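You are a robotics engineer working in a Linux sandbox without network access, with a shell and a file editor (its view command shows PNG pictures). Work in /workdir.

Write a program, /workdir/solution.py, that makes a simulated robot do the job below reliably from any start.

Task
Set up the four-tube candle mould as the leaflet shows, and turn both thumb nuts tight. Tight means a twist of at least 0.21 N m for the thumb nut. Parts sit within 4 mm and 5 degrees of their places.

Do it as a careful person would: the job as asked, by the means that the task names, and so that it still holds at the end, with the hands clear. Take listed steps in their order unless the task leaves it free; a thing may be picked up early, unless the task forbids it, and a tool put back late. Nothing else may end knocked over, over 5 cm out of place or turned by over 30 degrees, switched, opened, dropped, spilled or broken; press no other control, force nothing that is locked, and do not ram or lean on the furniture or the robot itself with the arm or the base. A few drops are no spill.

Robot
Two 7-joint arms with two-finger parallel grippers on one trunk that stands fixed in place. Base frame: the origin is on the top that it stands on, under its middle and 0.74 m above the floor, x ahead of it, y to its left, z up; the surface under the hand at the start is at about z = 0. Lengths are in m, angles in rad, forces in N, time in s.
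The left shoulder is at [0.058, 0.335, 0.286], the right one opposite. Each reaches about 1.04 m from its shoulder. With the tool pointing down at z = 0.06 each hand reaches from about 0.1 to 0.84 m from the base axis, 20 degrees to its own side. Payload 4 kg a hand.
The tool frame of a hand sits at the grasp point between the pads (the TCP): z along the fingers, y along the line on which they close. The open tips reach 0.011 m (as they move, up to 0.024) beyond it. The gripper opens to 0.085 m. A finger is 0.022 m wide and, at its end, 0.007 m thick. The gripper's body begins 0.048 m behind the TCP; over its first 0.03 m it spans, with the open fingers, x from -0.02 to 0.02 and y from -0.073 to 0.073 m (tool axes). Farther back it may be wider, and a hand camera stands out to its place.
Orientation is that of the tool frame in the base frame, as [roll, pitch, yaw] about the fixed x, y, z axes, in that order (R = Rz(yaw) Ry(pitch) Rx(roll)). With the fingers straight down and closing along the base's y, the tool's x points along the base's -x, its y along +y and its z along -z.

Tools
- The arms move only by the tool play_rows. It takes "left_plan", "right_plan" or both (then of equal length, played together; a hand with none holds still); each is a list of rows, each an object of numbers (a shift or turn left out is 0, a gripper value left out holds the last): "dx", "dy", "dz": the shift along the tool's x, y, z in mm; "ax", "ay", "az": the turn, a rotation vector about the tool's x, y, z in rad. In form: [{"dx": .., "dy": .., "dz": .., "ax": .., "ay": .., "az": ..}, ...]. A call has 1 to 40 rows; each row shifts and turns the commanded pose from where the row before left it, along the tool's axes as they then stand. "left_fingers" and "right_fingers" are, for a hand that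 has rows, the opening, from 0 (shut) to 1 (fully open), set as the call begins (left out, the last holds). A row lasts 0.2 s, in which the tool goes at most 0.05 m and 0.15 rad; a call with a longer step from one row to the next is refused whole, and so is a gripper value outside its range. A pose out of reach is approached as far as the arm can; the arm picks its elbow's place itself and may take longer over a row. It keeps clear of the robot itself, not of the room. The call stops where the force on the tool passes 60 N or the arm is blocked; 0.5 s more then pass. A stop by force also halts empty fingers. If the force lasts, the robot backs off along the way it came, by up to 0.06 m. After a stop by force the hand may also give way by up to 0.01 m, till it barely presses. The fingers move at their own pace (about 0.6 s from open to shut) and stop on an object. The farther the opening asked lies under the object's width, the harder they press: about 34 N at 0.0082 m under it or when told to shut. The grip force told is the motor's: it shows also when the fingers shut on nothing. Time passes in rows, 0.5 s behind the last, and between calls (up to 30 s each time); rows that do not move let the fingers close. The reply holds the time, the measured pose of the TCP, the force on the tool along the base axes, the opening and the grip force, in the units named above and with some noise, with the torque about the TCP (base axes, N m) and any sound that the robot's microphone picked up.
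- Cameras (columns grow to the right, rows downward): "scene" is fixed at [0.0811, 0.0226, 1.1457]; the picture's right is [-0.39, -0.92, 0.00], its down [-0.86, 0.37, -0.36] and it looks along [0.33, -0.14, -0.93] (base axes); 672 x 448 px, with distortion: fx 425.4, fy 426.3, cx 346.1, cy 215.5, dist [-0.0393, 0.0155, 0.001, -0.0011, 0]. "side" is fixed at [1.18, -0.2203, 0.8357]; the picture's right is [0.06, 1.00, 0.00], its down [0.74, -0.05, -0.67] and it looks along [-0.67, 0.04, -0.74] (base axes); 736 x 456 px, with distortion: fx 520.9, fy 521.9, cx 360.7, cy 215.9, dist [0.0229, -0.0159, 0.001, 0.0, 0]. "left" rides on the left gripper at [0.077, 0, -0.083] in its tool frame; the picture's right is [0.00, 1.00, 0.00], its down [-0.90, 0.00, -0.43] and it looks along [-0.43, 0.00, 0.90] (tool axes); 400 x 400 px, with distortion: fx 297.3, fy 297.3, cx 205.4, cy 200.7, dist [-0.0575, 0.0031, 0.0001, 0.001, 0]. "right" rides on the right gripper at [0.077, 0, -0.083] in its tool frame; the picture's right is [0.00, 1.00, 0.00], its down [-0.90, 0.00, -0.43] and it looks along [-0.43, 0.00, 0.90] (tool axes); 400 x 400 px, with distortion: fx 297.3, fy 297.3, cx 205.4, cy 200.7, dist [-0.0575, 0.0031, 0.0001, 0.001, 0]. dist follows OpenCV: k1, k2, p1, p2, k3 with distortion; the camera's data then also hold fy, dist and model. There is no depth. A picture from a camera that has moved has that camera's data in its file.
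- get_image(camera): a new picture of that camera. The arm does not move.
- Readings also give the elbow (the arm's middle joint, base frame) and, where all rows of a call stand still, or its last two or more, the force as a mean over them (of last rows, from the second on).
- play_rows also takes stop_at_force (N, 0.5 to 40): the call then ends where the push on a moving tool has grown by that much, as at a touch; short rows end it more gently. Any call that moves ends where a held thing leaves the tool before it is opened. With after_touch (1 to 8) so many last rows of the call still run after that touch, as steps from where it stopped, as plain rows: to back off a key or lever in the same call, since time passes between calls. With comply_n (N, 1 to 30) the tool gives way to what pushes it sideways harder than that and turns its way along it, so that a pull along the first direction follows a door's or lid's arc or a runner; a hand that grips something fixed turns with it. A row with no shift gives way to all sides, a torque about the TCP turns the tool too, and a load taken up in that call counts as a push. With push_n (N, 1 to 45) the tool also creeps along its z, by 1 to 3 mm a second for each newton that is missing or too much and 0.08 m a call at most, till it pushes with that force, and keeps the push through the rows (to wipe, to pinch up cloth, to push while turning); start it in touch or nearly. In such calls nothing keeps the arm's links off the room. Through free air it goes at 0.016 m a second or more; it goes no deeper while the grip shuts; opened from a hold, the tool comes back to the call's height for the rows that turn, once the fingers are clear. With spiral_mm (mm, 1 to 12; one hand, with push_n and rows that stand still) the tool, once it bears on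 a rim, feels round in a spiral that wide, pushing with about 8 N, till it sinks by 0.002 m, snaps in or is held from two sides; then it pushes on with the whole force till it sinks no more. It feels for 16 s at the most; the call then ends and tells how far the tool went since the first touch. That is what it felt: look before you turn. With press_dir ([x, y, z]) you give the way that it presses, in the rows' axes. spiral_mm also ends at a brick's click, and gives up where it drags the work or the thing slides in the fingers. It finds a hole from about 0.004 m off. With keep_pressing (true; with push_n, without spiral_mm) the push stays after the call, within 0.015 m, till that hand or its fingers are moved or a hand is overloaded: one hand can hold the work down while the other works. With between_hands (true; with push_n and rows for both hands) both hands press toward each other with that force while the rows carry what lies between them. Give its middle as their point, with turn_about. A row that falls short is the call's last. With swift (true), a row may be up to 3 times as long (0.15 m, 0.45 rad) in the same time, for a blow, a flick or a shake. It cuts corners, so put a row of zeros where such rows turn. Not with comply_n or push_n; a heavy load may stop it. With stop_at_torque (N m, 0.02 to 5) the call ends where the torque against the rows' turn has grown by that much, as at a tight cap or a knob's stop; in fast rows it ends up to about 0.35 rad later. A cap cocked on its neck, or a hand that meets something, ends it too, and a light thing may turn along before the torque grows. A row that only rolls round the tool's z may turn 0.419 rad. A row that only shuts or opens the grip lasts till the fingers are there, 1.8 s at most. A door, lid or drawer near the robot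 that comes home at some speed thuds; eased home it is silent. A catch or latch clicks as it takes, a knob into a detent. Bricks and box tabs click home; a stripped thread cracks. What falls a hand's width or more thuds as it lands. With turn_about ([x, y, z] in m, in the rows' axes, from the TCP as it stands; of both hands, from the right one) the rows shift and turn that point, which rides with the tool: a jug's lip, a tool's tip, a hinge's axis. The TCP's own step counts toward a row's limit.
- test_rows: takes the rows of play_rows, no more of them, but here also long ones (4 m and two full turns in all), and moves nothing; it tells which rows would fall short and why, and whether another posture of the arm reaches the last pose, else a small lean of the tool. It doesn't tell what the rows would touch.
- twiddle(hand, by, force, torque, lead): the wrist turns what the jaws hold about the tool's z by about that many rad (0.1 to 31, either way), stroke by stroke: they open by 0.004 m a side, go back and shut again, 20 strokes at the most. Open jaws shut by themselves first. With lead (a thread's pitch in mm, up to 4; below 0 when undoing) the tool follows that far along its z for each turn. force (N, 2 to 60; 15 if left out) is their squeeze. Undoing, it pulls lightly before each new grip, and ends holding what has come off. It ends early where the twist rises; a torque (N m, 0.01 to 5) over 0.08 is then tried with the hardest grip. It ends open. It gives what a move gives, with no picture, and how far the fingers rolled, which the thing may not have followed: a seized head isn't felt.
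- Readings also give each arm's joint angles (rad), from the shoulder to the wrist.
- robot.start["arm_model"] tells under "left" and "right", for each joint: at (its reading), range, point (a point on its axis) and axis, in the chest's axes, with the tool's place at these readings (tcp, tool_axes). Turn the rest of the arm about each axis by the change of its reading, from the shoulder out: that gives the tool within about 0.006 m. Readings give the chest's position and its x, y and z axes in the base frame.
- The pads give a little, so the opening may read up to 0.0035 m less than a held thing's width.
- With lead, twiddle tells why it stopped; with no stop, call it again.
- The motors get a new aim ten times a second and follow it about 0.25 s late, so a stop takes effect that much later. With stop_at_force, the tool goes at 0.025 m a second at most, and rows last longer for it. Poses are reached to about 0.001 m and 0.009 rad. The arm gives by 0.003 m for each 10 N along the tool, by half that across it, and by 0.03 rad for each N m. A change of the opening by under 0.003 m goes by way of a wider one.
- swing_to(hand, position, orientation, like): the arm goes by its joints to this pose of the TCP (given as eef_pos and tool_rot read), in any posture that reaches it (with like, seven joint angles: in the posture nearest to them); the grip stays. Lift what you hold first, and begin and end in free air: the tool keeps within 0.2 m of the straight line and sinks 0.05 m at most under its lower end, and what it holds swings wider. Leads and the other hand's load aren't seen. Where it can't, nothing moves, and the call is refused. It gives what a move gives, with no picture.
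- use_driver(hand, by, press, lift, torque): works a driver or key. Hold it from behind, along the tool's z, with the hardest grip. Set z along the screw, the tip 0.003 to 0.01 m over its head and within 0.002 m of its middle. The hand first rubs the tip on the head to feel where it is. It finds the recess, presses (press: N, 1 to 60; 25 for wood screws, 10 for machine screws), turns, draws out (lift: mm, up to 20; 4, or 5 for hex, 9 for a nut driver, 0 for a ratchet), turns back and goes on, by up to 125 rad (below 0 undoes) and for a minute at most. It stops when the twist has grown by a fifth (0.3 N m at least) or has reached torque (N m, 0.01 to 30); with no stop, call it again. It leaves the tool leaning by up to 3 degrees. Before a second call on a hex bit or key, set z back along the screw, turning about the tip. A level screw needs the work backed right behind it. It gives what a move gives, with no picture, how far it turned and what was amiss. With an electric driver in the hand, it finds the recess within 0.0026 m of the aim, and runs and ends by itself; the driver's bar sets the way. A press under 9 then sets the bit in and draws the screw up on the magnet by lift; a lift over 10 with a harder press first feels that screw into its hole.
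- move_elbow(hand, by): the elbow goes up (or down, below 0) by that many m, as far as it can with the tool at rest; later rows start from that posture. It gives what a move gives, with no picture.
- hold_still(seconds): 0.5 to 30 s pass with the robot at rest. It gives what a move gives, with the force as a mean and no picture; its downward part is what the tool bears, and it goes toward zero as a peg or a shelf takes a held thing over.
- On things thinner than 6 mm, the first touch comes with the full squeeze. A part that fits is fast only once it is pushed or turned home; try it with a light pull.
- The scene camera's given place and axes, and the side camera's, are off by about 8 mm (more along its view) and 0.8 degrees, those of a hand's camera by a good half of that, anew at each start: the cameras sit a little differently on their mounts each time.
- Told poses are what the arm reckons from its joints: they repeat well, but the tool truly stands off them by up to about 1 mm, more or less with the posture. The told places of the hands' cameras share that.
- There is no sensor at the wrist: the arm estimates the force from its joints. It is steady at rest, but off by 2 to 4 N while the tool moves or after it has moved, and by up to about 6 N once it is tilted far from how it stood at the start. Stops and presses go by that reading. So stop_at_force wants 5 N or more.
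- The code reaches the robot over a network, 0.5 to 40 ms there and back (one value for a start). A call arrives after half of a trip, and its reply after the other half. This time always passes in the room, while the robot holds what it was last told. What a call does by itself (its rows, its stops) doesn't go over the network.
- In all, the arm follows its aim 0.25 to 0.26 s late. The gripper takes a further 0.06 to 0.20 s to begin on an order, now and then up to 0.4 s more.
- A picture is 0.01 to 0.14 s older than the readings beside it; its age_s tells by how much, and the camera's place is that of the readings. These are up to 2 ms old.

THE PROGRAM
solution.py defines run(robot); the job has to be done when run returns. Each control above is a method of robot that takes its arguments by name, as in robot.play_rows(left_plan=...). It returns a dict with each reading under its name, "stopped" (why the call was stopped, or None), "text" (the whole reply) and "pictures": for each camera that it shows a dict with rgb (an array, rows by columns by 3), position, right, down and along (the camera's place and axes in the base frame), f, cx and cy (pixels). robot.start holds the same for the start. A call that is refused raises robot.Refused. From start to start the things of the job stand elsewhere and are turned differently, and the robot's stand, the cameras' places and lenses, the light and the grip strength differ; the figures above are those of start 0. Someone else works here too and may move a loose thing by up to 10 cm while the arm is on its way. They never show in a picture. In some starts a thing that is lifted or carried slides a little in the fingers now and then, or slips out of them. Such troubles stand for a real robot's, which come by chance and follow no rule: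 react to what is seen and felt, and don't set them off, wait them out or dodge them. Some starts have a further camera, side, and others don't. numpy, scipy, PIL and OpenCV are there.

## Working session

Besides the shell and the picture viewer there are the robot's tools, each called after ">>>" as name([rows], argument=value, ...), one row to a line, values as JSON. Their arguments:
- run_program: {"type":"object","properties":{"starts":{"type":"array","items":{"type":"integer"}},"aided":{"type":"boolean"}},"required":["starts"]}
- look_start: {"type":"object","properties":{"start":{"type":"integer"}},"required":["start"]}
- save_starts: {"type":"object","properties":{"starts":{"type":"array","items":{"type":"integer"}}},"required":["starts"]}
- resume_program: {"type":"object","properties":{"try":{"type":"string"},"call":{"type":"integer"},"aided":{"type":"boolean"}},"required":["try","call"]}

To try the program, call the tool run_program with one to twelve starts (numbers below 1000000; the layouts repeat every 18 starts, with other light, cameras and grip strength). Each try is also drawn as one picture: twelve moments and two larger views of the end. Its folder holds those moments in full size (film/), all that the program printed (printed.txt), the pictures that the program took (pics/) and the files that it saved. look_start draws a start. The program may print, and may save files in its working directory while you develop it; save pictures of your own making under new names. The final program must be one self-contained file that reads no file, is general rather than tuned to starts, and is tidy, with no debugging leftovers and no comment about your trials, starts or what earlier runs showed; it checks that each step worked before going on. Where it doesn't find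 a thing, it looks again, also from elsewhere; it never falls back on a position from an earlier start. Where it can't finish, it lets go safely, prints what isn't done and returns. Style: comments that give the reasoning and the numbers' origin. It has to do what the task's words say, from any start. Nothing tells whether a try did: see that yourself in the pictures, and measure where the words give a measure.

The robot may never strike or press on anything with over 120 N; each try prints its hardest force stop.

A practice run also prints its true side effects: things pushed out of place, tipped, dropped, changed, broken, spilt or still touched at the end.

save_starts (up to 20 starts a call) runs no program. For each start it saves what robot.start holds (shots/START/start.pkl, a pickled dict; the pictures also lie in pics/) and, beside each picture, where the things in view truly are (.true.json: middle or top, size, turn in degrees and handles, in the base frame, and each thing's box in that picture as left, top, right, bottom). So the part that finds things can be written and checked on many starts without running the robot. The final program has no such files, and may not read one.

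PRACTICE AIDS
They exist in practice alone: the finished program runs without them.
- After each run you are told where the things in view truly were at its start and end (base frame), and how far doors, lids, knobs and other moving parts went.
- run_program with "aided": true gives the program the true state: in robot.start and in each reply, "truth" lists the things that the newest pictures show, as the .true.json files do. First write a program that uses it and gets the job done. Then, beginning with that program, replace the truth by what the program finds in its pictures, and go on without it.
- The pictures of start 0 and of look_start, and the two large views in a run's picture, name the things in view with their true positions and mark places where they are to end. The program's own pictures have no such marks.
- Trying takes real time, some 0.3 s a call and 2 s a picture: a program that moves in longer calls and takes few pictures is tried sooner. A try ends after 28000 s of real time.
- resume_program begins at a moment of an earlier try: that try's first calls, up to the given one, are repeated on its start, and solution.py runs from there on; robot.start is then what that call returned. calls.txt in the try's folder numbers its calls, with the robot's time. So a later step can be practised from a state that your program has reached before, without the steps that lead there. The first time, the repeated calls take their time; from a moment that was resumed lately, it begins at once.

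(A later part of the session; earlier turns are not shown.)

>>> run_program(starts=[600,601,602,603,604,605,606,607,608,609,610,611])

```text
start 600: the program ran to its end; ended at 1845 s after 819 calls; force stops 0; side effects: none; picture: runs/039_start600/film.png
truly, at the start (base frame, m): mould base middle [0.438, 0.0, 0.082], turned -131.0 degrees; wick pin middle [0.699, -0.094, 0.083], turned 143.0 degrees; mould tube middle [0.778, -0.155, 0.069], turned 143.0 degrees; wick pin middle [0.659, -0.147, 0.083], turned 143.0 degrees; mould tube middle [0.738, -0.207, 0.069], turned 143.0 degrees; wick pin middle [0.619, -0.199, 0.083], turned 143.0 degrees; mould tube middle [0.698, -0.26, 0.069], turned 143.0 degrees; wick pin middle [0.579, -0.251, 0.083], turned 143.0 degrees; mould tube middle [0.658, -0.312, 0.069], turned 143.0 degrees; top plate middle [0.241, 0.156, 0.03], turned -138.0 degrees; spacer sleeve middle [0.155, 0.214, 0.068], turned 132.0 degrees; spacer sleeve middle [0.103, 0.167, 0.068], turned 132.0 degrees; thumb nut middle [0.353, 0.126, 0.008], turned 63.0 degrees; thumb nut middle [0.261, -0.005, 0.008], turned 133.0 degrees; mould leaflet middle [0.293, -0.246, 0.133], turned 141.0 degrees; tube board middle [0.686, -0.209, 0.012], turned 143.0 degrees
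truly, at the end (base frame, m): mould base middle [0.438, 0.0, 0.082], turned -131.0 degrees; wick pin middle [0.401, -0.043, 0.081], turned -78.0 degrees; mould tube middle [0.425, -0.015, 0.083], turned -168.0 degrees; wick pin middle [0.425, -0.014, 0.081], turned 42.0 degrees; mould tube middle [0.401, -0.043, 0.083], turned -123.0 degrees; wick pin middle [0.475, 0.043, 0.081], turned -171.0 degrees; mould tube middle [0.475, 0.042, 0.083], turned -169.0 degrees; wick pin middle [0.45, 0.014, 0.081], turned -82.0 degrees; mould tube middle [0.45, 0.014, 0.083], turned -145.0 degrees; top plate middle [0.438, 0.0, 0.145], turned -131.0 degrees; spacer sleeve middle [0.515, 0.089, 0.077], turned 67.0 degrees; spacer sleeve middle [0.362, -0.089, 0.077], turned -111.0 degrees; thumb nut middle [0.361, -0.089, 0.149], turned -66.0 degrees; thumb nut middle [0.515, 0.09, 0.149], turned 163.0 degrees; tube board middle [0.686, -0.209, 0.012], turned 143.0 degrees; mould leaflet middle [0.293, -0.246, 0.133], turned 141.0 degrees
Looking again: the wick pin is not between the fingers.
Looking again: the top plate does not sit in its place.
Looking again: the top plate has to wait till the mould is checked.
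Looking again: it is not clear how the thumb nut lies.
Looking again: the thumb nut is not between the fingers.
The mould is set up and both thumb nuts are tight.

start 601: the program ran to its end; ended at 1389 s after 586 calls; force stops 0; side effects: none; picture: runs/039_start601/film.png
truly, at the start (base frame, m): mould base middle [0.427, -0.09, 0.082], turned -54.0 degrees; wick pin middle [0.74, -0.136, 0.083], turned 145.0 degrees; mould tube middle [0.822, -0.194, 0.069], turned 145.0 degrees; wick pin middle [0.702, -0.19, 0.083], turned 145.0 degrees; mould tube middle [0.784, -0.248, 0.069], turned 145.0 degrees; wick pin middle [0.664, -0.244, 0.083], turned 145.0 degrees; mould tube middle [0.746, -0.302, 0.069], turned 145.0 degrees; wick pin middle [0.626, -0.298, 0.083], turned 145.0 degrees; mould tube middle [0.708, -0.356, 0.069], turned 145.0 degrees; top plate middle [0.311, 0.213, 0.03], turned -128.0 degrees; spacer sleeve middle [0.217, 0.255, 0.068], turned 142.0 degrees; spacer sleeve middle [0.173, 0.2, 0.068], turned 142.0 degrees; thumb nut middle [0.174, 0.316, 0.017], turned 106.0 degrees; thumb nut middle [0.32, 0.06, 0.008], turned 86.0 degrees; stock carton middle [0.077, -0.789, 0.311], turned 136.0 degrees; pan board middle [0.26, 0.253, 0.012], turned 142.0 degrees
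truly, at the end (base frame, m): mould base middle [0.427, -0.09, 0.082], turned -54.0 degrees; wick pin middle [0.461, -0.136, 0.081], turned -72.0 degrees; mould tube middle [0.46, -0.136, 0.083], turned -67.0 degrees; wick pin middle [0.439, -0.106, 0.081], turned -74.0 degrees; mould tube middle [0.439, -0.106, 0.083], turned 89.0 degrees; wick pin middle [0.393, -0.044, 0.081], turned -45.0 degrees; mould tube middle [0.393, -0.043, 0.083], turned 113.0 degrees; wick pin middle [0.415, -0.075, 0.081], turned -46.0 degrees; mould tube middle [0.415, -0.074, 0.083], turned 113.0 degrees; top plate middle [0.427, -0.09, 0.145], turned 126.0 degrees; spacer sleeve middle [0.358, 0.006, 0.077], turned -118.0 degrees; spacer sleeve middle [0.497, -0.186, 0.077], turned 171.0 degrees; thumb nut middle [0.358, 0.005, 0.149], turned 98.0 degrees; thumb nut middle [0.496, -0.186, 0.149], turned -20.0 degrees; tube board middle [0.732, -0.252, 0.012], turned 145.0 degrees
Looking again: the wick pin is not between the fingers.
The mould is set up and both thumb nuts are tight.

start 602: the program ran to its end; ended at 1366 s after 605 calls; force stops 0; side effects: none; picture: runs/039_start602/film.png
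truly, at the start (base frame, m): mould base middle [0.547, 0.044, 0.082], turned 133.0 degrees; wick pin middle [0.74, -0.127, 0.083], turned 129.0 degrees; mould tube middle [0.802, -0.206, 0.069], turned 129.0 degrees; wick pin middle [0.688, -0.169, 0.083], turned 129.0 degrees; mould tube middle [0.751, -0.247, 0.069], turned 129.0 degrees; wick pin middle [0.637, -0.21, 0.083], turned 129.0 degrees; mould tube middle [0.699, -0.288, 0.069], turned 129.0 degrees; wick pin middle [0.585, -0.251, 0.083], turned 129.0 degrees; mould tube middle [0.648, -0.329, 0.069], turned 129.0 degrees; top plate middle [0.326, 0.171, 0.03], turned -142.0 degrees; spacer sleeve middle [0.245, 0.235, 0.068], turned 128.0 degrees; spacer sleeve middle [0.19, 0.192, 0.068], turned 128.0 degrees; thumb nut middle [0.392, -0.066, 0.008], turned 45.0 degrees; thumb nut middle [0.086, 0.183, 0.008], turned 27.0 degrees; mould leaflet middle [0.258, -0.221, 0.133], turned 137.0 degrees; pan board middle [0.286, 0.223, 0.012], turned 128.0 degrees
truly, at the end (base frame, m): mould base middle [0.547, 0.044, 0.082], turned 133.0 degrees; wick pin middle [0.533, 0.058, 0.081], turned 173.0 degrees; mould tube middle [0.533, 0.058, 0.083], turned -98.0 degrees; wick pin middle [0.508, 0.085, 0.081], turned -165.0 degrees; mould tube middle [0.509, 0.085, 0.083], turned -121.0 degrees; wick pin middle [0.56, 0.03, 0.081], turned 172.0 degrees; mould tube middle [0.56, 0.029, 0.083], turned -98.0 degrees; wick pin middle [0.585, 0.002, 0.081], turned -51.0 degrees; mould tube middle [0.585, 0.003, 0.083], turned -99.0 degrees; top plate middle [0.547, 0.044, 0.145], turned 133.0 degrees; spacer sleeve middle [0.626, -0.043, 0.077], turned 127.0 degrees; spacer sleeve middle [0.467, 0.131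, 0.077], turned 170.0 degrees; thumb nut middle [0.627, -0.043, 0.149], turned 86.0 degrees; thumb nut middle [0.467, 0.13, 0.149], turned -47.0 degrees; tube board middle [0.7, -0.236, 0.012], turned 129.0 degrees
Looking again: there is no row of tubes under the top plate.
The mould is set up and both thumb nuts are tight.

start 603: the program ran to its end; ended at 1340 s after 573 calls; force stops 0; side effects: none; picture: runs/039_start603/film.png
truly, at the start (base frame, m): mould base middle [0.464, -0.077, 0.082], turned 141.0 degrees; wick pin middle [0.747, -0.157, 0.083], turned 140.0 degrees; mould tube middle [0.824, -0.221, 0.069], turned 140.0 degrees; wick pin middle [0.705, -0.208, 0.083], turned 140.0 degrees; mould tube middle [0.783, -0.272, 0.069], turned 140.0 degrees; wick pin middle [0.663, -0.259, 0.083], turned 140.0 degrees; mould tube middle [0.741, -0.323, 0.069], turned 140.0 degrees; wick pin middle [0.621, -0.31, 0.083], turned 140.0 degrees; mould tube middle [0.699, -0.374, 0.069], turned 140.0 degrees; top plate middle [0.292, 0.189, 0.03], turned -142.0 degrees; spacer sleeve middle [0.21, 0.253, 0.068], turned 128.0 degrees; spacer sleeve middle [0.155, 0.21, 0.068], turned 128.0 degrees; thumb nut middle [0.354, 0.079, 0.008], turned -1.0 degrees; thumb nut middle [0.579, 0.127, 0.008], turned 90.0 degrees; mould leaflet middle [0.258, -0.213, 0.133], turned 136.0 degrees; pan board middle [0.252, 0.241, 0.012], turned 128.0 degrees
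truly, at the end (base frame, m): mould base middle [0.464, -0.077, 0.082], turned 141.0 degrees; wick pin middle [0.508, -0.113, 0.081], turned 78.0 degrees; mould tube middle [0.508, -0.113, 0.083], turned 101.0 degrees; wick pin middle [0.449, -0.065, 0.081], turned 101.0 degrees; mould tube middle [0.45, -0.066, 0.083], turned 101.0 degrees; wick pin middle [0.419, -0.041, 0.081], turned 98.0 degrees; mould tube middle [0.419, -0.041, 0.083], turned 124.0 degrees; wick pin middle [0.478, -0.089, 0.081], turned 124.0 degrees; mould tube middle [0.478, -0.088, 0.083], turned 101.0 degrees; top plate middle [0.464, -0.077, 0.145], turned -39.0 degrees; spacer sleeve middle [0.555, -0.151, 0.077], turned 159.0 degrees; spacer sleeve middle [0.373, -0.002, 0.077], turned -114.0 degrees; thumb nut middle [0.555, -0.152, 0.149], turned -89.0 degrees; thumb nut middle [0.372, -0.002, 0.149], turned 159.0 degrees; tube board middle [0.731, -0.272, 0.012], turned 140.0 degrees
The mould is set up and both thumb nuts are tight.

start 604: the program ran to its end; ended at 1717 s after 717 calls; force stops 0; side effects: none; picture: runs/039_start604/film.png
truly, at the start (base frame, m): mould base middle [0.406, 0.033, 0.082], turned 35.0 degrees; wick pin middle [0.732, -0.129, 0.083], turned 136.0 degrees; mould tube middle [0.804, -0.198, 0.069], turned 136.0 degrees; wick pin middle [0.687, -0.177, 0.083], turned 136.0 degrees; mould tube middle [0.759, -0.246, 0.069], turned 136.0 degrees; wick pin middle [0.641, -0.224, 0.083], turned 136.0 degrees; mould tube middle [0.713, -0.294, 0.069], turned 136.0 degrees; wick pin middle [0.595, -0.272, 0.083], turned 136.0 degrees; mould tube middle [0.667, -0.341, 0.069], turned 136.0 degrees; top plate middle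 [0.28, 0.168, 0.03], turned -140.0 degrees; spacer sleeve middle [0.197, 0.228, 0.068], turned 130.0 degrees; spacer sleeve middle [0.143, 0.183, 0.068], turned 130.0 degrees; thumb nut middle [0.22, 0.308, 0.017], turned 79.0 degrees; thumb nut middle [0.156, 0.291, 0.017], turned 68.0 degrees; stock carton middle [0.077, -0.789, 0.311], turned 136.0 degrees; pan board middle [0.238, 0.218, 0.012], turned 130.0 degrees
truly, at the end (base frame, m): mould base middle [0.406, 0.032, 0.082], turned 35.0 degrees; wick pin middle [0.422, 0.044, 0.081], turned 169.0 degrees; mould tube middle [0.39, 0.022, 0.083], turned -31.0 degrees; wick pin middle [0.391, 0.022, 0.081], turned -102.0 degrees; mould tube middle [0.422, 0.044, 0.083], turned 76.0 degrees; wick pin middle [0.359, 0.0, 0.081], turned -77.0 degrees; mould tube middle [0.359, 0.0, 0.083], turned 152.0 degrees; wick pin middle [0.452, 0.065, 0.081], turned -167.0 degrees; mould tube middle [0.452, 0.064, 0.083], turned -167.0 degrees; top plate middle [0.406, 0.032, 0.145], turned -145.0 degrees; spacer sleeve middle [0.503, 0.1, 0.077], turned 143.0 degrees; spacer sleeve middle [0.31, -0.035, 0.077], turned -76.0 degrees; thumb nut middle [0.31, -0.036, 0.149], turned 142.0 degrees; thumb nut middle [0.503, 0.1, 0.149], turned -18.0 degrees; tube board middle [0.707, -0.242, 0.012], turned 136.0 degrees
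Looking again: the tube is not between the fingers.
Looking again: the fingers met something over the wick pin.
The mould is set up and both thumb nuts are tight.

start 605: the program ran to its end; ended at 1284 s after 551 calls; force stops 0; side effects: none; picture: runs/039_start605/film.png
truly, at the start (base frame, m): mould base middle [0.5, -0.032, 0.082], turned 76.0 degrees; wick pin middle [0.756, -0.13, 0.083], turned 131.0 degrees; mould tube middle [0.822, -0.205, 0.069], turned 131.0 degrees; wick pin middle [0.706, -0.174, 0.083], turned 131.0 degrees; mould tube middle [0.772, -0.249, 0.069], turned 131.0 degrees; wick pin middle [0.657, -0.217, 0.083], turned 131.0 degrees; mould tube middle [0.723, -0.292, 0.069], turned 131.0 degrees; wick pin middle [0.607, -0.261, 0.083], turned 131.0 degrees; mould tube middle [0.673, -0.336, 0.069], turned 131.0 degrees; top plate middle [0.311, 0.177, 0.03], turned -135.0 degrees; spacer sleeve middle [0.223, 0.23, 0.068], turned 135.0 degrees; spacer sleeve middle [0.173, 0.18, 0.068], turned 135.0 degrees; thumb nut middle [0.189, 0.389, 0.008], turned -29.0 degrees; thumb nut middle [0.498, 0.18, 0.008], turned 143.0 degrees; pan board middle [0.265, 0.223, 0.012], turned 135.0 degrees; stock carton middle [0.077, -0.789, 0.311], turned 136.0 degrees
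truly, at the end (base frame, m): mould base middle [0.499, -0.032, 0.082], turned 76.0 degrees; wick pin middle [0.485, -0.087, 0.081], turned 140.0 degrees; mould tube middle [0.485, -0.087, 0.083], turned 28.0 degrees; wick pin middle [0.504, -0.013, 0.081], turned 161.0 degrees; mould tube middle [0.504, -0.014, 0.083], turned -175.0 degrees; wick pin middle [0.514, 0.024, 0.081], turned -176.0 degrees; mould tube middle [0.514, 0.023, 0.083], turned -153.0 degrees; wick pin middle [0.495, -0.05, 0.081], turned 163.0 degrees; mould tube middle [0.495, -0.051, 0.083], turned -153.0 degrees; top plate middle [0.5, -0.031, 0.145], turned -104.0 degrees; spacer sleeve middle [0.471, -0.146, 0.077], turned -172.0 degrees; spacer sleeve middle [0.529, 0.082, 0.077], turned 143.0 degrees; thumb nut middle [0.528, 0.083, 0.149], turned -24.0 degrees; thumb nut middle [0.471, -0.146, 0.149], turned -54.0 degrees; tube board middle [0.721, -0.24, 0.012], turned 131.0 degrees; mould leaflet middle [0.281, -0.249, 0.133], turned 127.0 degrees
The mould is set up and both thumb nuts are tight.

start 606: the program ran to its end; ended at 1274 s after 570 calls; force stops 0; side effects: none; picture: runs/039_start606/film.png
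truly, at the start (base frame, m): mould base middle [0.488, 0.0, 0.082], turned -137.0 degrees; wick pin middle [0.707, -0.12, 0.083], turned 148.0 degrees; mould tube middle [0.792, -0.173, 0.069], turned 148.0 degrees; wick pin middle [0.672, -0.177, 0.083], turned 148.0 degrees; mould tube middle [0.757, -0.229, 0.069], turned 148.0 degrees; wick pin middle [0.637, -0.233, 0.083], turned 148.0 degrees; mould tube middle [0.722, -0.285, 0.069], turned 148.0 degrees; wick pin middle [0.602, -0.289, 0.083], turned 148.0 degrees; mould tube middle [0.687, -0.341, 0.069], turned 148.0 degrees; top plate middle [0.311, 0.187, 0.03], turned -130.0 degrees; spacer sleeve middle [0.219, 0.232, 0.068], turned 140.0 degrees; spacer sleeve middle [0.173, 0.179, 0.068], turned 140.0 degrees; thumb nut middle [0.131, 0.084, 0.008], turned -90.0 degrees; thumb nut middle [0.35, 0.068, 0.008], turned -44.0 degrees; stock carton middle [0.077, -0.789, 0.311], turned 136.0 degrees; pan board middle [0.261, 0.229, 0.012], turned 140.0 degrees
truly, at the end (base frame, m): mould base middle [0.488, 0.0, 0.082], turned -137.0 degrees; wick pin middle [0.446, -0.04, 0.081], turned 37.0 degrees; mould tube middle [0.446, -0.04, 0.083], turned -169.0 degrees; wick pin middle [0.529, 0.039, 0.081], turned -170.0 degrees; mould tube middle [0.473, -0.013, 0.083], turned 169.0 degrees; wick pin middle [0.502, 0.013, 0.081], turned -146.0 degrees; mould tube middle [0.529, 0.038, 0.083], turned -147.0 degrees; wick pin middle [0.474, -0.013, 0.081], turned 169.0 degrees; mould tube middle [0.502, 0.013, 0.083], turned -146.0 degrees; top plate middle [0.488, 0.0, 0.145], turned -137.0 degrees; spacer sleeve middle [0.573, 0.081, 0.077], turned 93.0 degrees; spacer sleeve middle [0.402, -0.082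, 0.077], turned 116.0 degrees; thumb nut middle [0.574, 0.081, 0.149], turned 138.0 degrees; thumb nut middle [0.402, -0.081, 0.149], turned 179.0 degrees; tube board middle [0.706, -0.236, 0.012], turned 148.0 degrees
The mould is set up and both thumb nuts are tight.

start 607: the program ran to its end; ended at 1478 s after 656 calls; force stops 0; side effects: none; picture: runs/039_start607/film.png
truly, at the start (base frame, m): mould base middle [0.479, 0.008, 0.082], turned 111.0 degrees; wick pin middle [0.768, -0.155, 0.083], turned 136.0 degrees; mould tube middle [0.839, -0.225, 0.069], turned 136.0 degrees; wick pin middle [0.722, -0.202, 0.083], turned 136.0 degrees; mould tube middle [0.794, -0.272, 0.069], turned 136.0 degrees; wick pin middle [0.676, -0.25, 0.083], turned 136.0 degrees; mould tube middle [0.748, -0.319, 0.069], turned 136.0 degrees; wick pin middle [0.63, -0.297, 0.083], turned 136.0 degrees; mould tube middle [0.702, -0.367, 0.069], turned 136.0 degrees; top plate middle [0.31, 0.197, 0.03], turned -137.0 degrees; spacer sleeve middle [0.223, 0.253, 0.068], turned 133.0 degrees; spacer sleeve middle [0.172, 0.204, 0.068], turned 133.0 degrees; thumb nut middle [0.121, 0.041, 0.008], turned -24.0 degrees; thumb nut middle [0.278, 0.407, 0.017], turned 95.0 degrees; stock carton middle [0.077, -0.789, 0.311], turned 136.0 degrees; pan board middle [0.265, 0.244, 0.012], turned 133.0 degrees
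truly, at the end (base frame, m): mould base middle [0.479, 0.008, 0.082], turned 111.0 degrees; wick pin middle [0.486, -0.01, 0.081], turned -115.0 degrees; mould tube middle [0.486, -0.009, 0.083], turned -114.0 degrees; wick pin middle [0.46, 0.061, 0.081], turned -159.0 degrees; mould tube middle [0.46, 0.061, 0.083], turned -136.0 degrees; wick pin middle [0.473, 0.026, 0.081], turned 179.0 degrees; mould tube middle [0.472, 0.026, 0.083], turned -91.0 degrees; wick pin middle [0.499, -0.045, 0.081], turned -90.0 degrees; mould tube middle [0.499, -0.045, 0.083], turned 89.0 degrees; top plate middle [0.48, 0.009, 0.145], turned -69.0 degrees; spacer sleeve middle [0.521, -0.103, 0.077], turned -3.0 degrees; spacer sleeve middle [0.437, 0.118, 0.077], turned -116.0 degrees; thumb nut middle [0.521, -0.103, 0.149], turned -106.0 degrees; thumb nut middle [0.438, 0.118, 0.149], turned -8.0 degrees; tube board middle [0.742, -0.268, 0.012], turned 136.0 degrees
Looking again: the thumb nut is not seen in the hand.
The mould is set up and both thumb nuts are tight.

start 608: the program ran to its end; ended at 1252 s after 546 calls; force stops 0; side effects: none; picture: runs/039_start608/film.png
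truly, at the start (base frame, m): mould base middle [0.448, -0.02, 0.082], turned 117.0 degrees; wick pin middle [0.741, -0.111, 0.083], turned 144.0 degrees; mould tube middle [0.822, -0.17, 0.069], turned 144.0 degrees; wick pin middle [0.703, -0.165, 0.083], turned 144.0 degrees; mould tube middle [0.784, -0.223, 0.069], turned 144.0 degrees; wick pin middle [0.664, -0.219, 0.083], turned 144.0 degrees; mould tube middle [0.745, -0.277, 0.069], turned 144.0 degrees; wick pin middle [0.625, -0.272, 0.083], turned 144.0 degrees; mould tube middle [0.707, -0.331, 0.069], turned 144.0 degrees; top plate middle [0.308, 0.207, 0.03], turned -139.0 degrees; spacer sleeve middle [0.224, 0.266, 0.068], turned 131.0 degrees; spacer sleeve middle [0.171, 0.221, 0.068], turned 131.0 degrees; thumb nut middle [0.626, 0.02, 0.008], turned -58.0 degrees; thumb nut middle [0.206, 0.309, 0.017], turned 6.0 degrees; mould leaflet middle [0.264, -0.225, 0.133], turned 141.0 degrees; pan board middle [0.266, 0.256, 0.012], turned 131.0 degrees
truly, at the end (base frame, m): mould base middle [0.448, -0.02, 0.082], turned 117.0 degrees; wick pin middle [0.456, -0.037, 0.081], turned 171.0 degrees; mould tube middle [0.456, -0.037, 0.083], turned -99.0 degrees; wick pin middle [0.422, 0.03, 0.081], turned -168.0 degrees; mould tube middle [0.422, 0.03, 0.083], turned -121.0 degrees; wick pin middle [0.439, -0.004, 0.081], turned -168.0 degrees; mould tube middle [0.439, -0.004, 0.083], turned -122.0 degrees; wick pin middle [0.474, -0.071, 0.081], turned 102.0 degrees; mould tube middle [0.474, -0.07, 0.083], turned -77.0 degrees; top plate middle [0.448, -0.021, 0.145], turned 117.0 degrees; spacer sleeve middle [0.5, -0.125, 0.077], turned 1.0 degrees; spacer sleeve middle [0.395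, 0.085, 0.077], turned 135.0 degrees; thumb nut middle [0.395, 0.085, 0.149], turned -94.0 degrees; thumb nut middle [0.501, -0.125, 0.149], turned 59.0 degrees; tube board middle [0.732, -0.227, 0.012], turned 144.0 degrees
The mould is set up and both thumb nuts are tight.

start 609: the program ran to its end; ended at 1305 s after 561 calls; force stops 0; side effects: none; picture: runs/039_start609/film.png
truly, at the start (base frame, m): mould base middle [0.435, -0.01, 0.082], turned -34.0 degrees; wick pin middle [0.717, -0.123, 0.083], turned 148.0 degrees; mould tube middle [0.802, -0.176, 0.069], turned 148.0 degrees; wick pin middle [0.683, -0.179, 0.083], turned 148.0 degrees; mould tube middle [0.767, -0.232, 0.069], turned 148.0 degrees; wick pin middle [0.648, -0.235, 0.083], turned 148.0 degrees; mould tube middle [0.733, -0.288, 0.069], turned 148.0 degrees; wick pin middle [0.613, -0.291, 0.083], turned 148.0 degrees; mould tube middle [0.698, -0.344, 0.069], turned 148.0 degrees; top plate middle [0.279, 0.176, 0.03], turned -138.0 degrees; spacer sleeve middle [0.193, 0.233, 0.068], turned 132.0 degrees; spacer sleeve middle [0.142, 0.185, 0.068], turned 132.0 degrees; thumb nut middle [0.473, 0.169, 0.008], turned 20.0 degrees; thumb nut middle [0.281, 0.416, 0.008], turned 52.0 degrees; stock carton middle [0.077, -0.789, 0.311], turned 136.0 degrees; pan board middle [0.236, 0.224, 0.012], turned 132.0 degrees
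truly, at the end (base frame, m): mould base middle [0.435, -0.01, 0.082], turned -34.0 degrees; wick pin middle [0.42, 0.001, 0.081], turned -175.0 degrees; mould tube middle [0.42, 0.001, 0.083], turned 114.0 degrees; wick pin middle [0.388, 0.022, 0.081], turned -134.0 degrees; mould tube middle [0.388, 0.022, 0.083], turned -89.0 degrees; wick pin middle [0.451, -0.021, 0.081], turned -135.0 degrees; mould tube middle [0.451, -0.021, 0.083], turned -67.0 degrees; wick pin middle [0.482, -0.042, 0.081], turned 113.0 degrees; mould tube middle [0.482, -0.041, 0.083], turned 158.0 degrees; top plate middle [0.436, -0.01, 0.145], turned 146.0 degrees; spacer sleeve middle [0.533, -0.077, 0.077], turned 166.0 degrees; spacer sleeve middle [0.338, 0.056, 0.077], turned 166.0 degrees; thumb nut middle [0.338, 0.056, 0.149], turned 5.0 degrees; thumb nut middle [0.533, -0.077, 0.149], turned -7.0 degrees; tube board middle [0.716, -0.239, 0.012], turned 148.0 degrees
The mould is set up and both thumb nuts are tight.

start 610: the program ran to its end; ended at 1263 s after 547 calls; force stops 0; side effects: none; picture: runs/039_start610/film.png
truly, at the start (base frame, m): mould base middle [0.518, -0.025, 0.082], turned 165.0 degrees; wick pin middle [0.781, -0.154, 0.083], turned 133.0 degrees; mould tube middle [0.848, -0.228, 0.069], turned 133.0 degrees; wick pin middle [0.732, -0.199, 0.083], turned 133.0 degrees; mould tube middle [0.8, -0.272, 0.069], turned 133.0 degrees; wick pin middle [0.684, -0.243, 0.083], turned 133.0 degrees; mould tube middle [0.751, -0.317, 0.069], turned 133.0 degrees; wick pin middle [0.635, -0.288, 0.083], turned 133.0 degrees; mould tube middle [0.703, -0.362, 0.069], turned 133.0 degrees; top plate middle [0.313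, 0.202, 0.03], turned -139.0 degrees; spacer sleeve middle [0.228, 0.26, 0.068], turned 131.0 degrees; spacer sleeve middle [0.175, 0.214, 0.068], turned 131.0 degrees; thumb nut middle [0.19, 0.331, 0.017], turned -90.0 degrees; thumb nut middle [0.463, 0.197, 0.008], turned 121.0 degrees; pan board middle [0.27, 0.251, 0.012], turned 131.0 degrees; stock carton middle [0.077, -0.789, 0.311], turned 136.0 degrees
truly, at the end (base frame, m): mould base middle [0.518, -0.025, 0.082], turned 165.0 degrees; wick pin middle [0.574, -0.04, 0.081], turned 93.0 degrees; mould tube middle [0.574, -0.039, 0.083], turned 117.0 degrees; wick pin middle [0.5, -0.02, 0.081], turned 117.0 degrees; mould tube middle [0.5, -0.019, 0.083], turned 118.0 degrees; wick pin middle [0.463, -0.01, 0.081], turned 117.0 degrees; mould tube middle [0.462, -0.009, 0.083], turned 117.0 degrees; wick pin middle [0.536, -0.03, 0.081], turned 116.0 degrees; mould tube middle [0.536, -0.03, 0.083], turned 140.0 degrees; top plate middle [0.518, -0.024, 0.145], turned 165.0 degrees; spacer sleeve middle [0.632, -0.055, 0.077], turned 71.0 degrees; spacer sleeve middle [0.404, 0.007, 0.077], turned -109.0 degrees; thumb nut middle [0.405, 0.006, 0.149], turned -38.0 degrees; thumb nut middle [0.632, -0.056, 0.149], turned 33.0 degrees; tube board middle [0.748, -0.265, 0.012], turned 133.0 degrees; mould leaflet middle [0.3, -0.228, 0.133], turned 133.0 degrees
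The mould is set up and both thumb nuts are tight.

start 611: the program ran to its end; ended at 1283 s after 568 calls; force stops 0; side effects: none; picture: runs/039_start611/film.png
truly, at the start (base frame, m): mould base middle [0.478, 0.0, 0.082], turned 15.0 degrees; wick pin middle [0.748, -0.136, 0.083], turned 128.0 degrees; mould tube middle [0.81, -0.215, 0.069], turned 128.0 degrees; wick pin middle [0.696, -0.177, 0.083], turned 128.0 degrees; mould tube middle [0.758, -0.256, 0.069], turned 128.0 degrees; wick pin middle [0.644, -0.218, 0.083], turned 128.0 degrees; mould tube middle [0.706, -0.296, 0.069], turned 128.0 degrees; wick pin middle [0.592, -0.258, 0.083], turned 128.0 degrees; mould tube middle [0.654, -0.337, 0.069], turned 128.0 degrees; top plate middle [0.315, 0.165, 0.03], turned -131.0 degrees; spacer sleeve middle [0.223, 0.212, 0.068], turned 139.0 degrees; spacer sleeve middle [0.177, 0.159, 0.068], turned 139.0 degrees; thumb nut middle [0.359, 0.355, 0.008], turned 11.0 degrees; thumb nut middle [0.094, 0.187, 0.017], turned -48.0 degrees; pan board middle [0.266, 0.207, 0.012], turned 139.0 degrees; stock carton middle [0.077, -0.789, 0.311], turned 136.0 degrees
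truly, at the end (base frame, m): mould base middle [0.479, 0.0, 0.082], turned 15.0 degrees; wick pin middle [0.534, 0.016, 0.081], turned 168.0 degrees; mould tube middle [0.533, 0.015, 0.083], turned 144.0 degrees; wick pin middle [0.46, -0.005, 0.081], turned 168.0 degrees; mould tube middle [0.46, -0.005, 0.083], turned 166.0 degrees; wick pin middle [0.423, -0.015, 0.081], turned 101.0 degrees; mould tube middle [0.423, -0.016, 0.083], turned -172.0 degrees; wick pin middle [0.497, 0.005, 0.081], turned -172.0 degrees; mould tube middle [0.497, 0.005, 0.083], turned -172.0 degrees; top plate middle [0.479, 0.0, 0.145], turned -164.0 degrees; spacer sleeve middle [0.592, 0.031, 0.077], turned 87.0 degrees; spacer sleeve middle [0.365, -0.03, 0.077], turned 154.0 degrees; thumb nut middle [0.592, 0.031, 0.149], turned 57.0 degrees; thumb nut middle [0.365, -0.031, 0.149], turned 38.0 degrees; tube board middle [0.707, -0.245, 0.012], turned 128.0 degrees; mould leaflet middle [0.318, -0.242, 0.133], turned 134.0 degrees
The mould is set up and both thumb nuts are tight.
```

View /workdir/runs/039_start600/film.png

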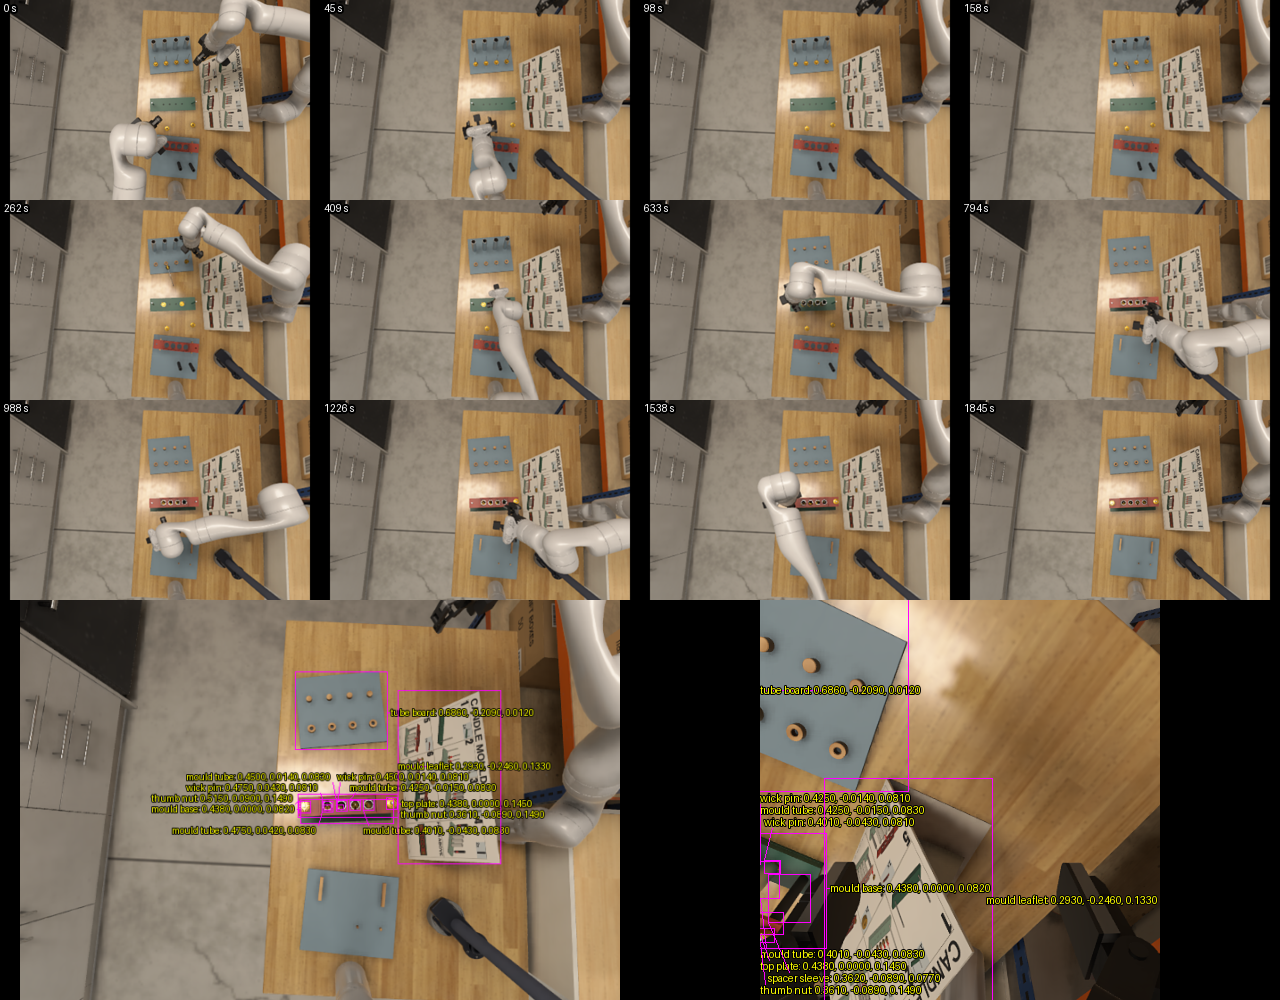

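```bash
cd /workdir; ls runs/039_start600 | head; head -5 runs/039_start600/calls.txt; grep -c . runs/039_start600/calls.txt; for s in 600 601 602 603 604 605 606 607 608 609 610 611; do echo $s; grep twiddle runs/039_start$s/calls.txt | cut -c1-170; done | head -130; cat dev/t88.py; cat dev/clean.py
```

```text
calls.txt
film
film.png
pics
printed.txt
solution.py
1 7.6 s swing_to
2 15.1 s swing_to
3 15.1 s get_image
4 15.2 s get_image
5 15.4 s get_image
819
600
710 1374.0 s twiddle
725 1459.8 s twiddle
740 1516.1 s twiddle
756 1607.0 s twiddle
770 1688.4 s twiddle
784 1751.1 s twiddle
800 1794.1 s twiddle
816 1836.8 s twiddle
601
478 917.3 s twiddle
492 1000.1 s twiddle
506 1053.4 s twiddle
522 1146.6 s twiddle
537 1234.6 s twiddle
552 1294.8 s twiddle
567 1332.7 s twiddle
583 1377.2 s twiddle
602
499 919.9 s twiddle
513 1000.7 s twiddle
527 1060.9 s twiddle
543 1147.9 s twiddle
557 1228.2 s twiddle
571 1279.7 s twiddle
586 1318.8 s twiddle
602 1357.6 s twiddle
603
467 873.1 s twiddle
481 955.2 s twiddle
495 1009.5 s twiddle
511 1102.1 s twiddle
525 1186.5 s twiddle
539 1243.2 s twiddle
554 1282.3 s twiddle
570 1328.1 s twiddle
604
540 1023.8 s twiddle
554 1108.7 s twiddle
568 1163.2 s twiddle
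584 1250.9 s twiddle
598 1332.5 s twiddle
612 1415.3 s twiddle
626 1449.7 s twiddle
640 1506.9 s twiddle
656 1545.9 s twiddle
670 1577.5 s twiddle
684 1635.5 s twiddle
698 1668.0 s twiddle
714 1710.0 s twiddle
605
450 840.4 s twiddle
464 925.7 s twiddle
478 983.1 s twiddle
492 1065.2 s twiddle
506 1146.6 s twiddle
520 1199.3 s twiddle
534 1236.2 s twiddle
548 1276.3 s twiddle
606
465 825.1 s twiddle
481 914.0 s twiddle
496 971.9 s twiddle
510 1054.1 s twiddle
524 1133.7 s twiddle
538 1194.7 s twiddle
553 1230.5 s twiddle
567 1267.5 s twiddle
607
551 1037.3 s twiddle
565 1120.4 s twiddle
579 1175.5 s twiddle
593 1259.2 s twiddle
607 1341.3 s twiddle
621 1395.0 s twiddle
635 1430.8 s twiddle
649 1469.4 s twiddle
608
445 818.0 s twiddle
459 901.5 s twiddle
473 955.4 s twiddle
487 1036.4 s twiddle
501 1118.0 s twiddle
515 1170.8 s twiddle
529 1208.2 s twiddle
543 1244.7 s twiddle
609
460 871.9 s twiddle
474 951.6 s twiddle
488 1012.3 s twiddle
502 1093.9 s twiddle
516 1176.2 s twiddle
530 1228.9 s twiddle
544 1261.4 s twiddle
558 1298.1 s twiddle
610
441 801.8 s twiddle
455 881.8 s twiddle
469 940.8 s twiddle
485 1030.1 s twiddle
499 1115.2 s twiddle
513 1170.8 s twiddle
528 1208.8 s twiddle
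544 1252.6 s twiddle
611
459 823.3 s twiddle
475 918.0 s twiddle
491 978.4 s twiddle
505 1058.4 s twiddle
519 1139.6 s twiddle
533 1200.0 s twiddle
548 1237.2 s twiddle
562 1276.0 s twiddle
# t88.py RUN from to [pic]: tool poses (and a sheet) of a clean run's pictures
from clean import *
run=sys.argv[1];ims=[]
for n,h in cpics(run):
    if int(sys.argv[2])<=n<=int(sys.argv[3]) and h in('left','right'):
        f=f'../runs/{run}/pics/{n:03d}_{h}';d=json.load(open(f+'.json'));t=Pose(d['position'],np.array([d['right'],d['down'],d['along']]).T)@CAM.inverse()
        print(n,h[0],np.round(t.pos*1e3).astype(int).tolist(),end=' | ')
        im=cv2.resize(cv2.imread(f+'.png'),(250,250),interpolation=cv2.INTER_AREA);cv2.putText(im,str(n),(4,16),0,.55,(0,255,255),2);ims.append(im)
if len(sys.argv)>4: sheet(ims[:20],5)
# views from the pics/ folder of a run without logging
from lib import *
def cpics(run,h=None): return sorted((int(os.path.basename(f).split('_')[0]),f.split('_')[-1][:-4]) for f in glob.glob(f'/workdir/runs/{run}/pics/*_{h or "*"}.png'))
_C={}
def cview(run,n,cal=True,gap=.085):
    h=[c for k,c in cpics(run) if k==n][0];f=f'/workdir/runs/{run}/pics/{n:03d}_{h}'
    d=json.load(open(f+'.json'));d['rgb']=cv2.imread(f+'.png')[...,::-1];v=View(d);v.n=n;v.h=h
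    if h in('left','right'):
        v.tool=v.told@CAM.inverse();v.remount(ccal(run,h)[0] if cal else np.zeros(6));v.covered=v.shadow([v.tool(b) for b in fingers(gap)])
    return v
def ccal(run,h):
    if (run,h) not in _C:
        V=[cview(run,n,False) for n,_ in cpics(run,h)[1:6]]
        b=Base(slabs(V[0],'green',.017,.28,.08)[0].at_height(0));m=np.zeros(6);S=b.bodies()[1:]
        p=fit(V,b.edges,b.pose,[0.01, 0.01, 0.0005, 0, 0, 0.05] + [0.005] * 3 + [0.01] * 3,(18, 14, 10, 7, 5, 3, 2, 1.5),S,mount=m)
        _C[run,h]=(m,p.at_height(0))
    return _C[run,h]
def cjob(run,N):
    j=Job(FakeRobot());V=[cview(run,n) for n in N];j.base=Base(ccal(run,V[0].h)[1]);j.views_of=lambda p:V
    for n,c in cpics(run):
        if 0<n<=max(N) and (n<100 or n in N): j.space.carve(cview(run,n))
    log=[];ad=j.confirm
    def confirm(part,views):
        part.score=-1;part.guess=part.pose;part.ok=ad(part,views);log.append(part);return part.ok
    j.confirm=confirm;return j,V,log
def target(V):
    A=np.zeros((3,3));b=np.zeros(3)
    for v in V:
        d=(v.tool.rot@turn([0,-.35,0]))[:,2];P=np.eye(3)-np.outer(d,d);A+=P;b+=P@v.told.pos
    return np.linalg.solve(A,b)
```

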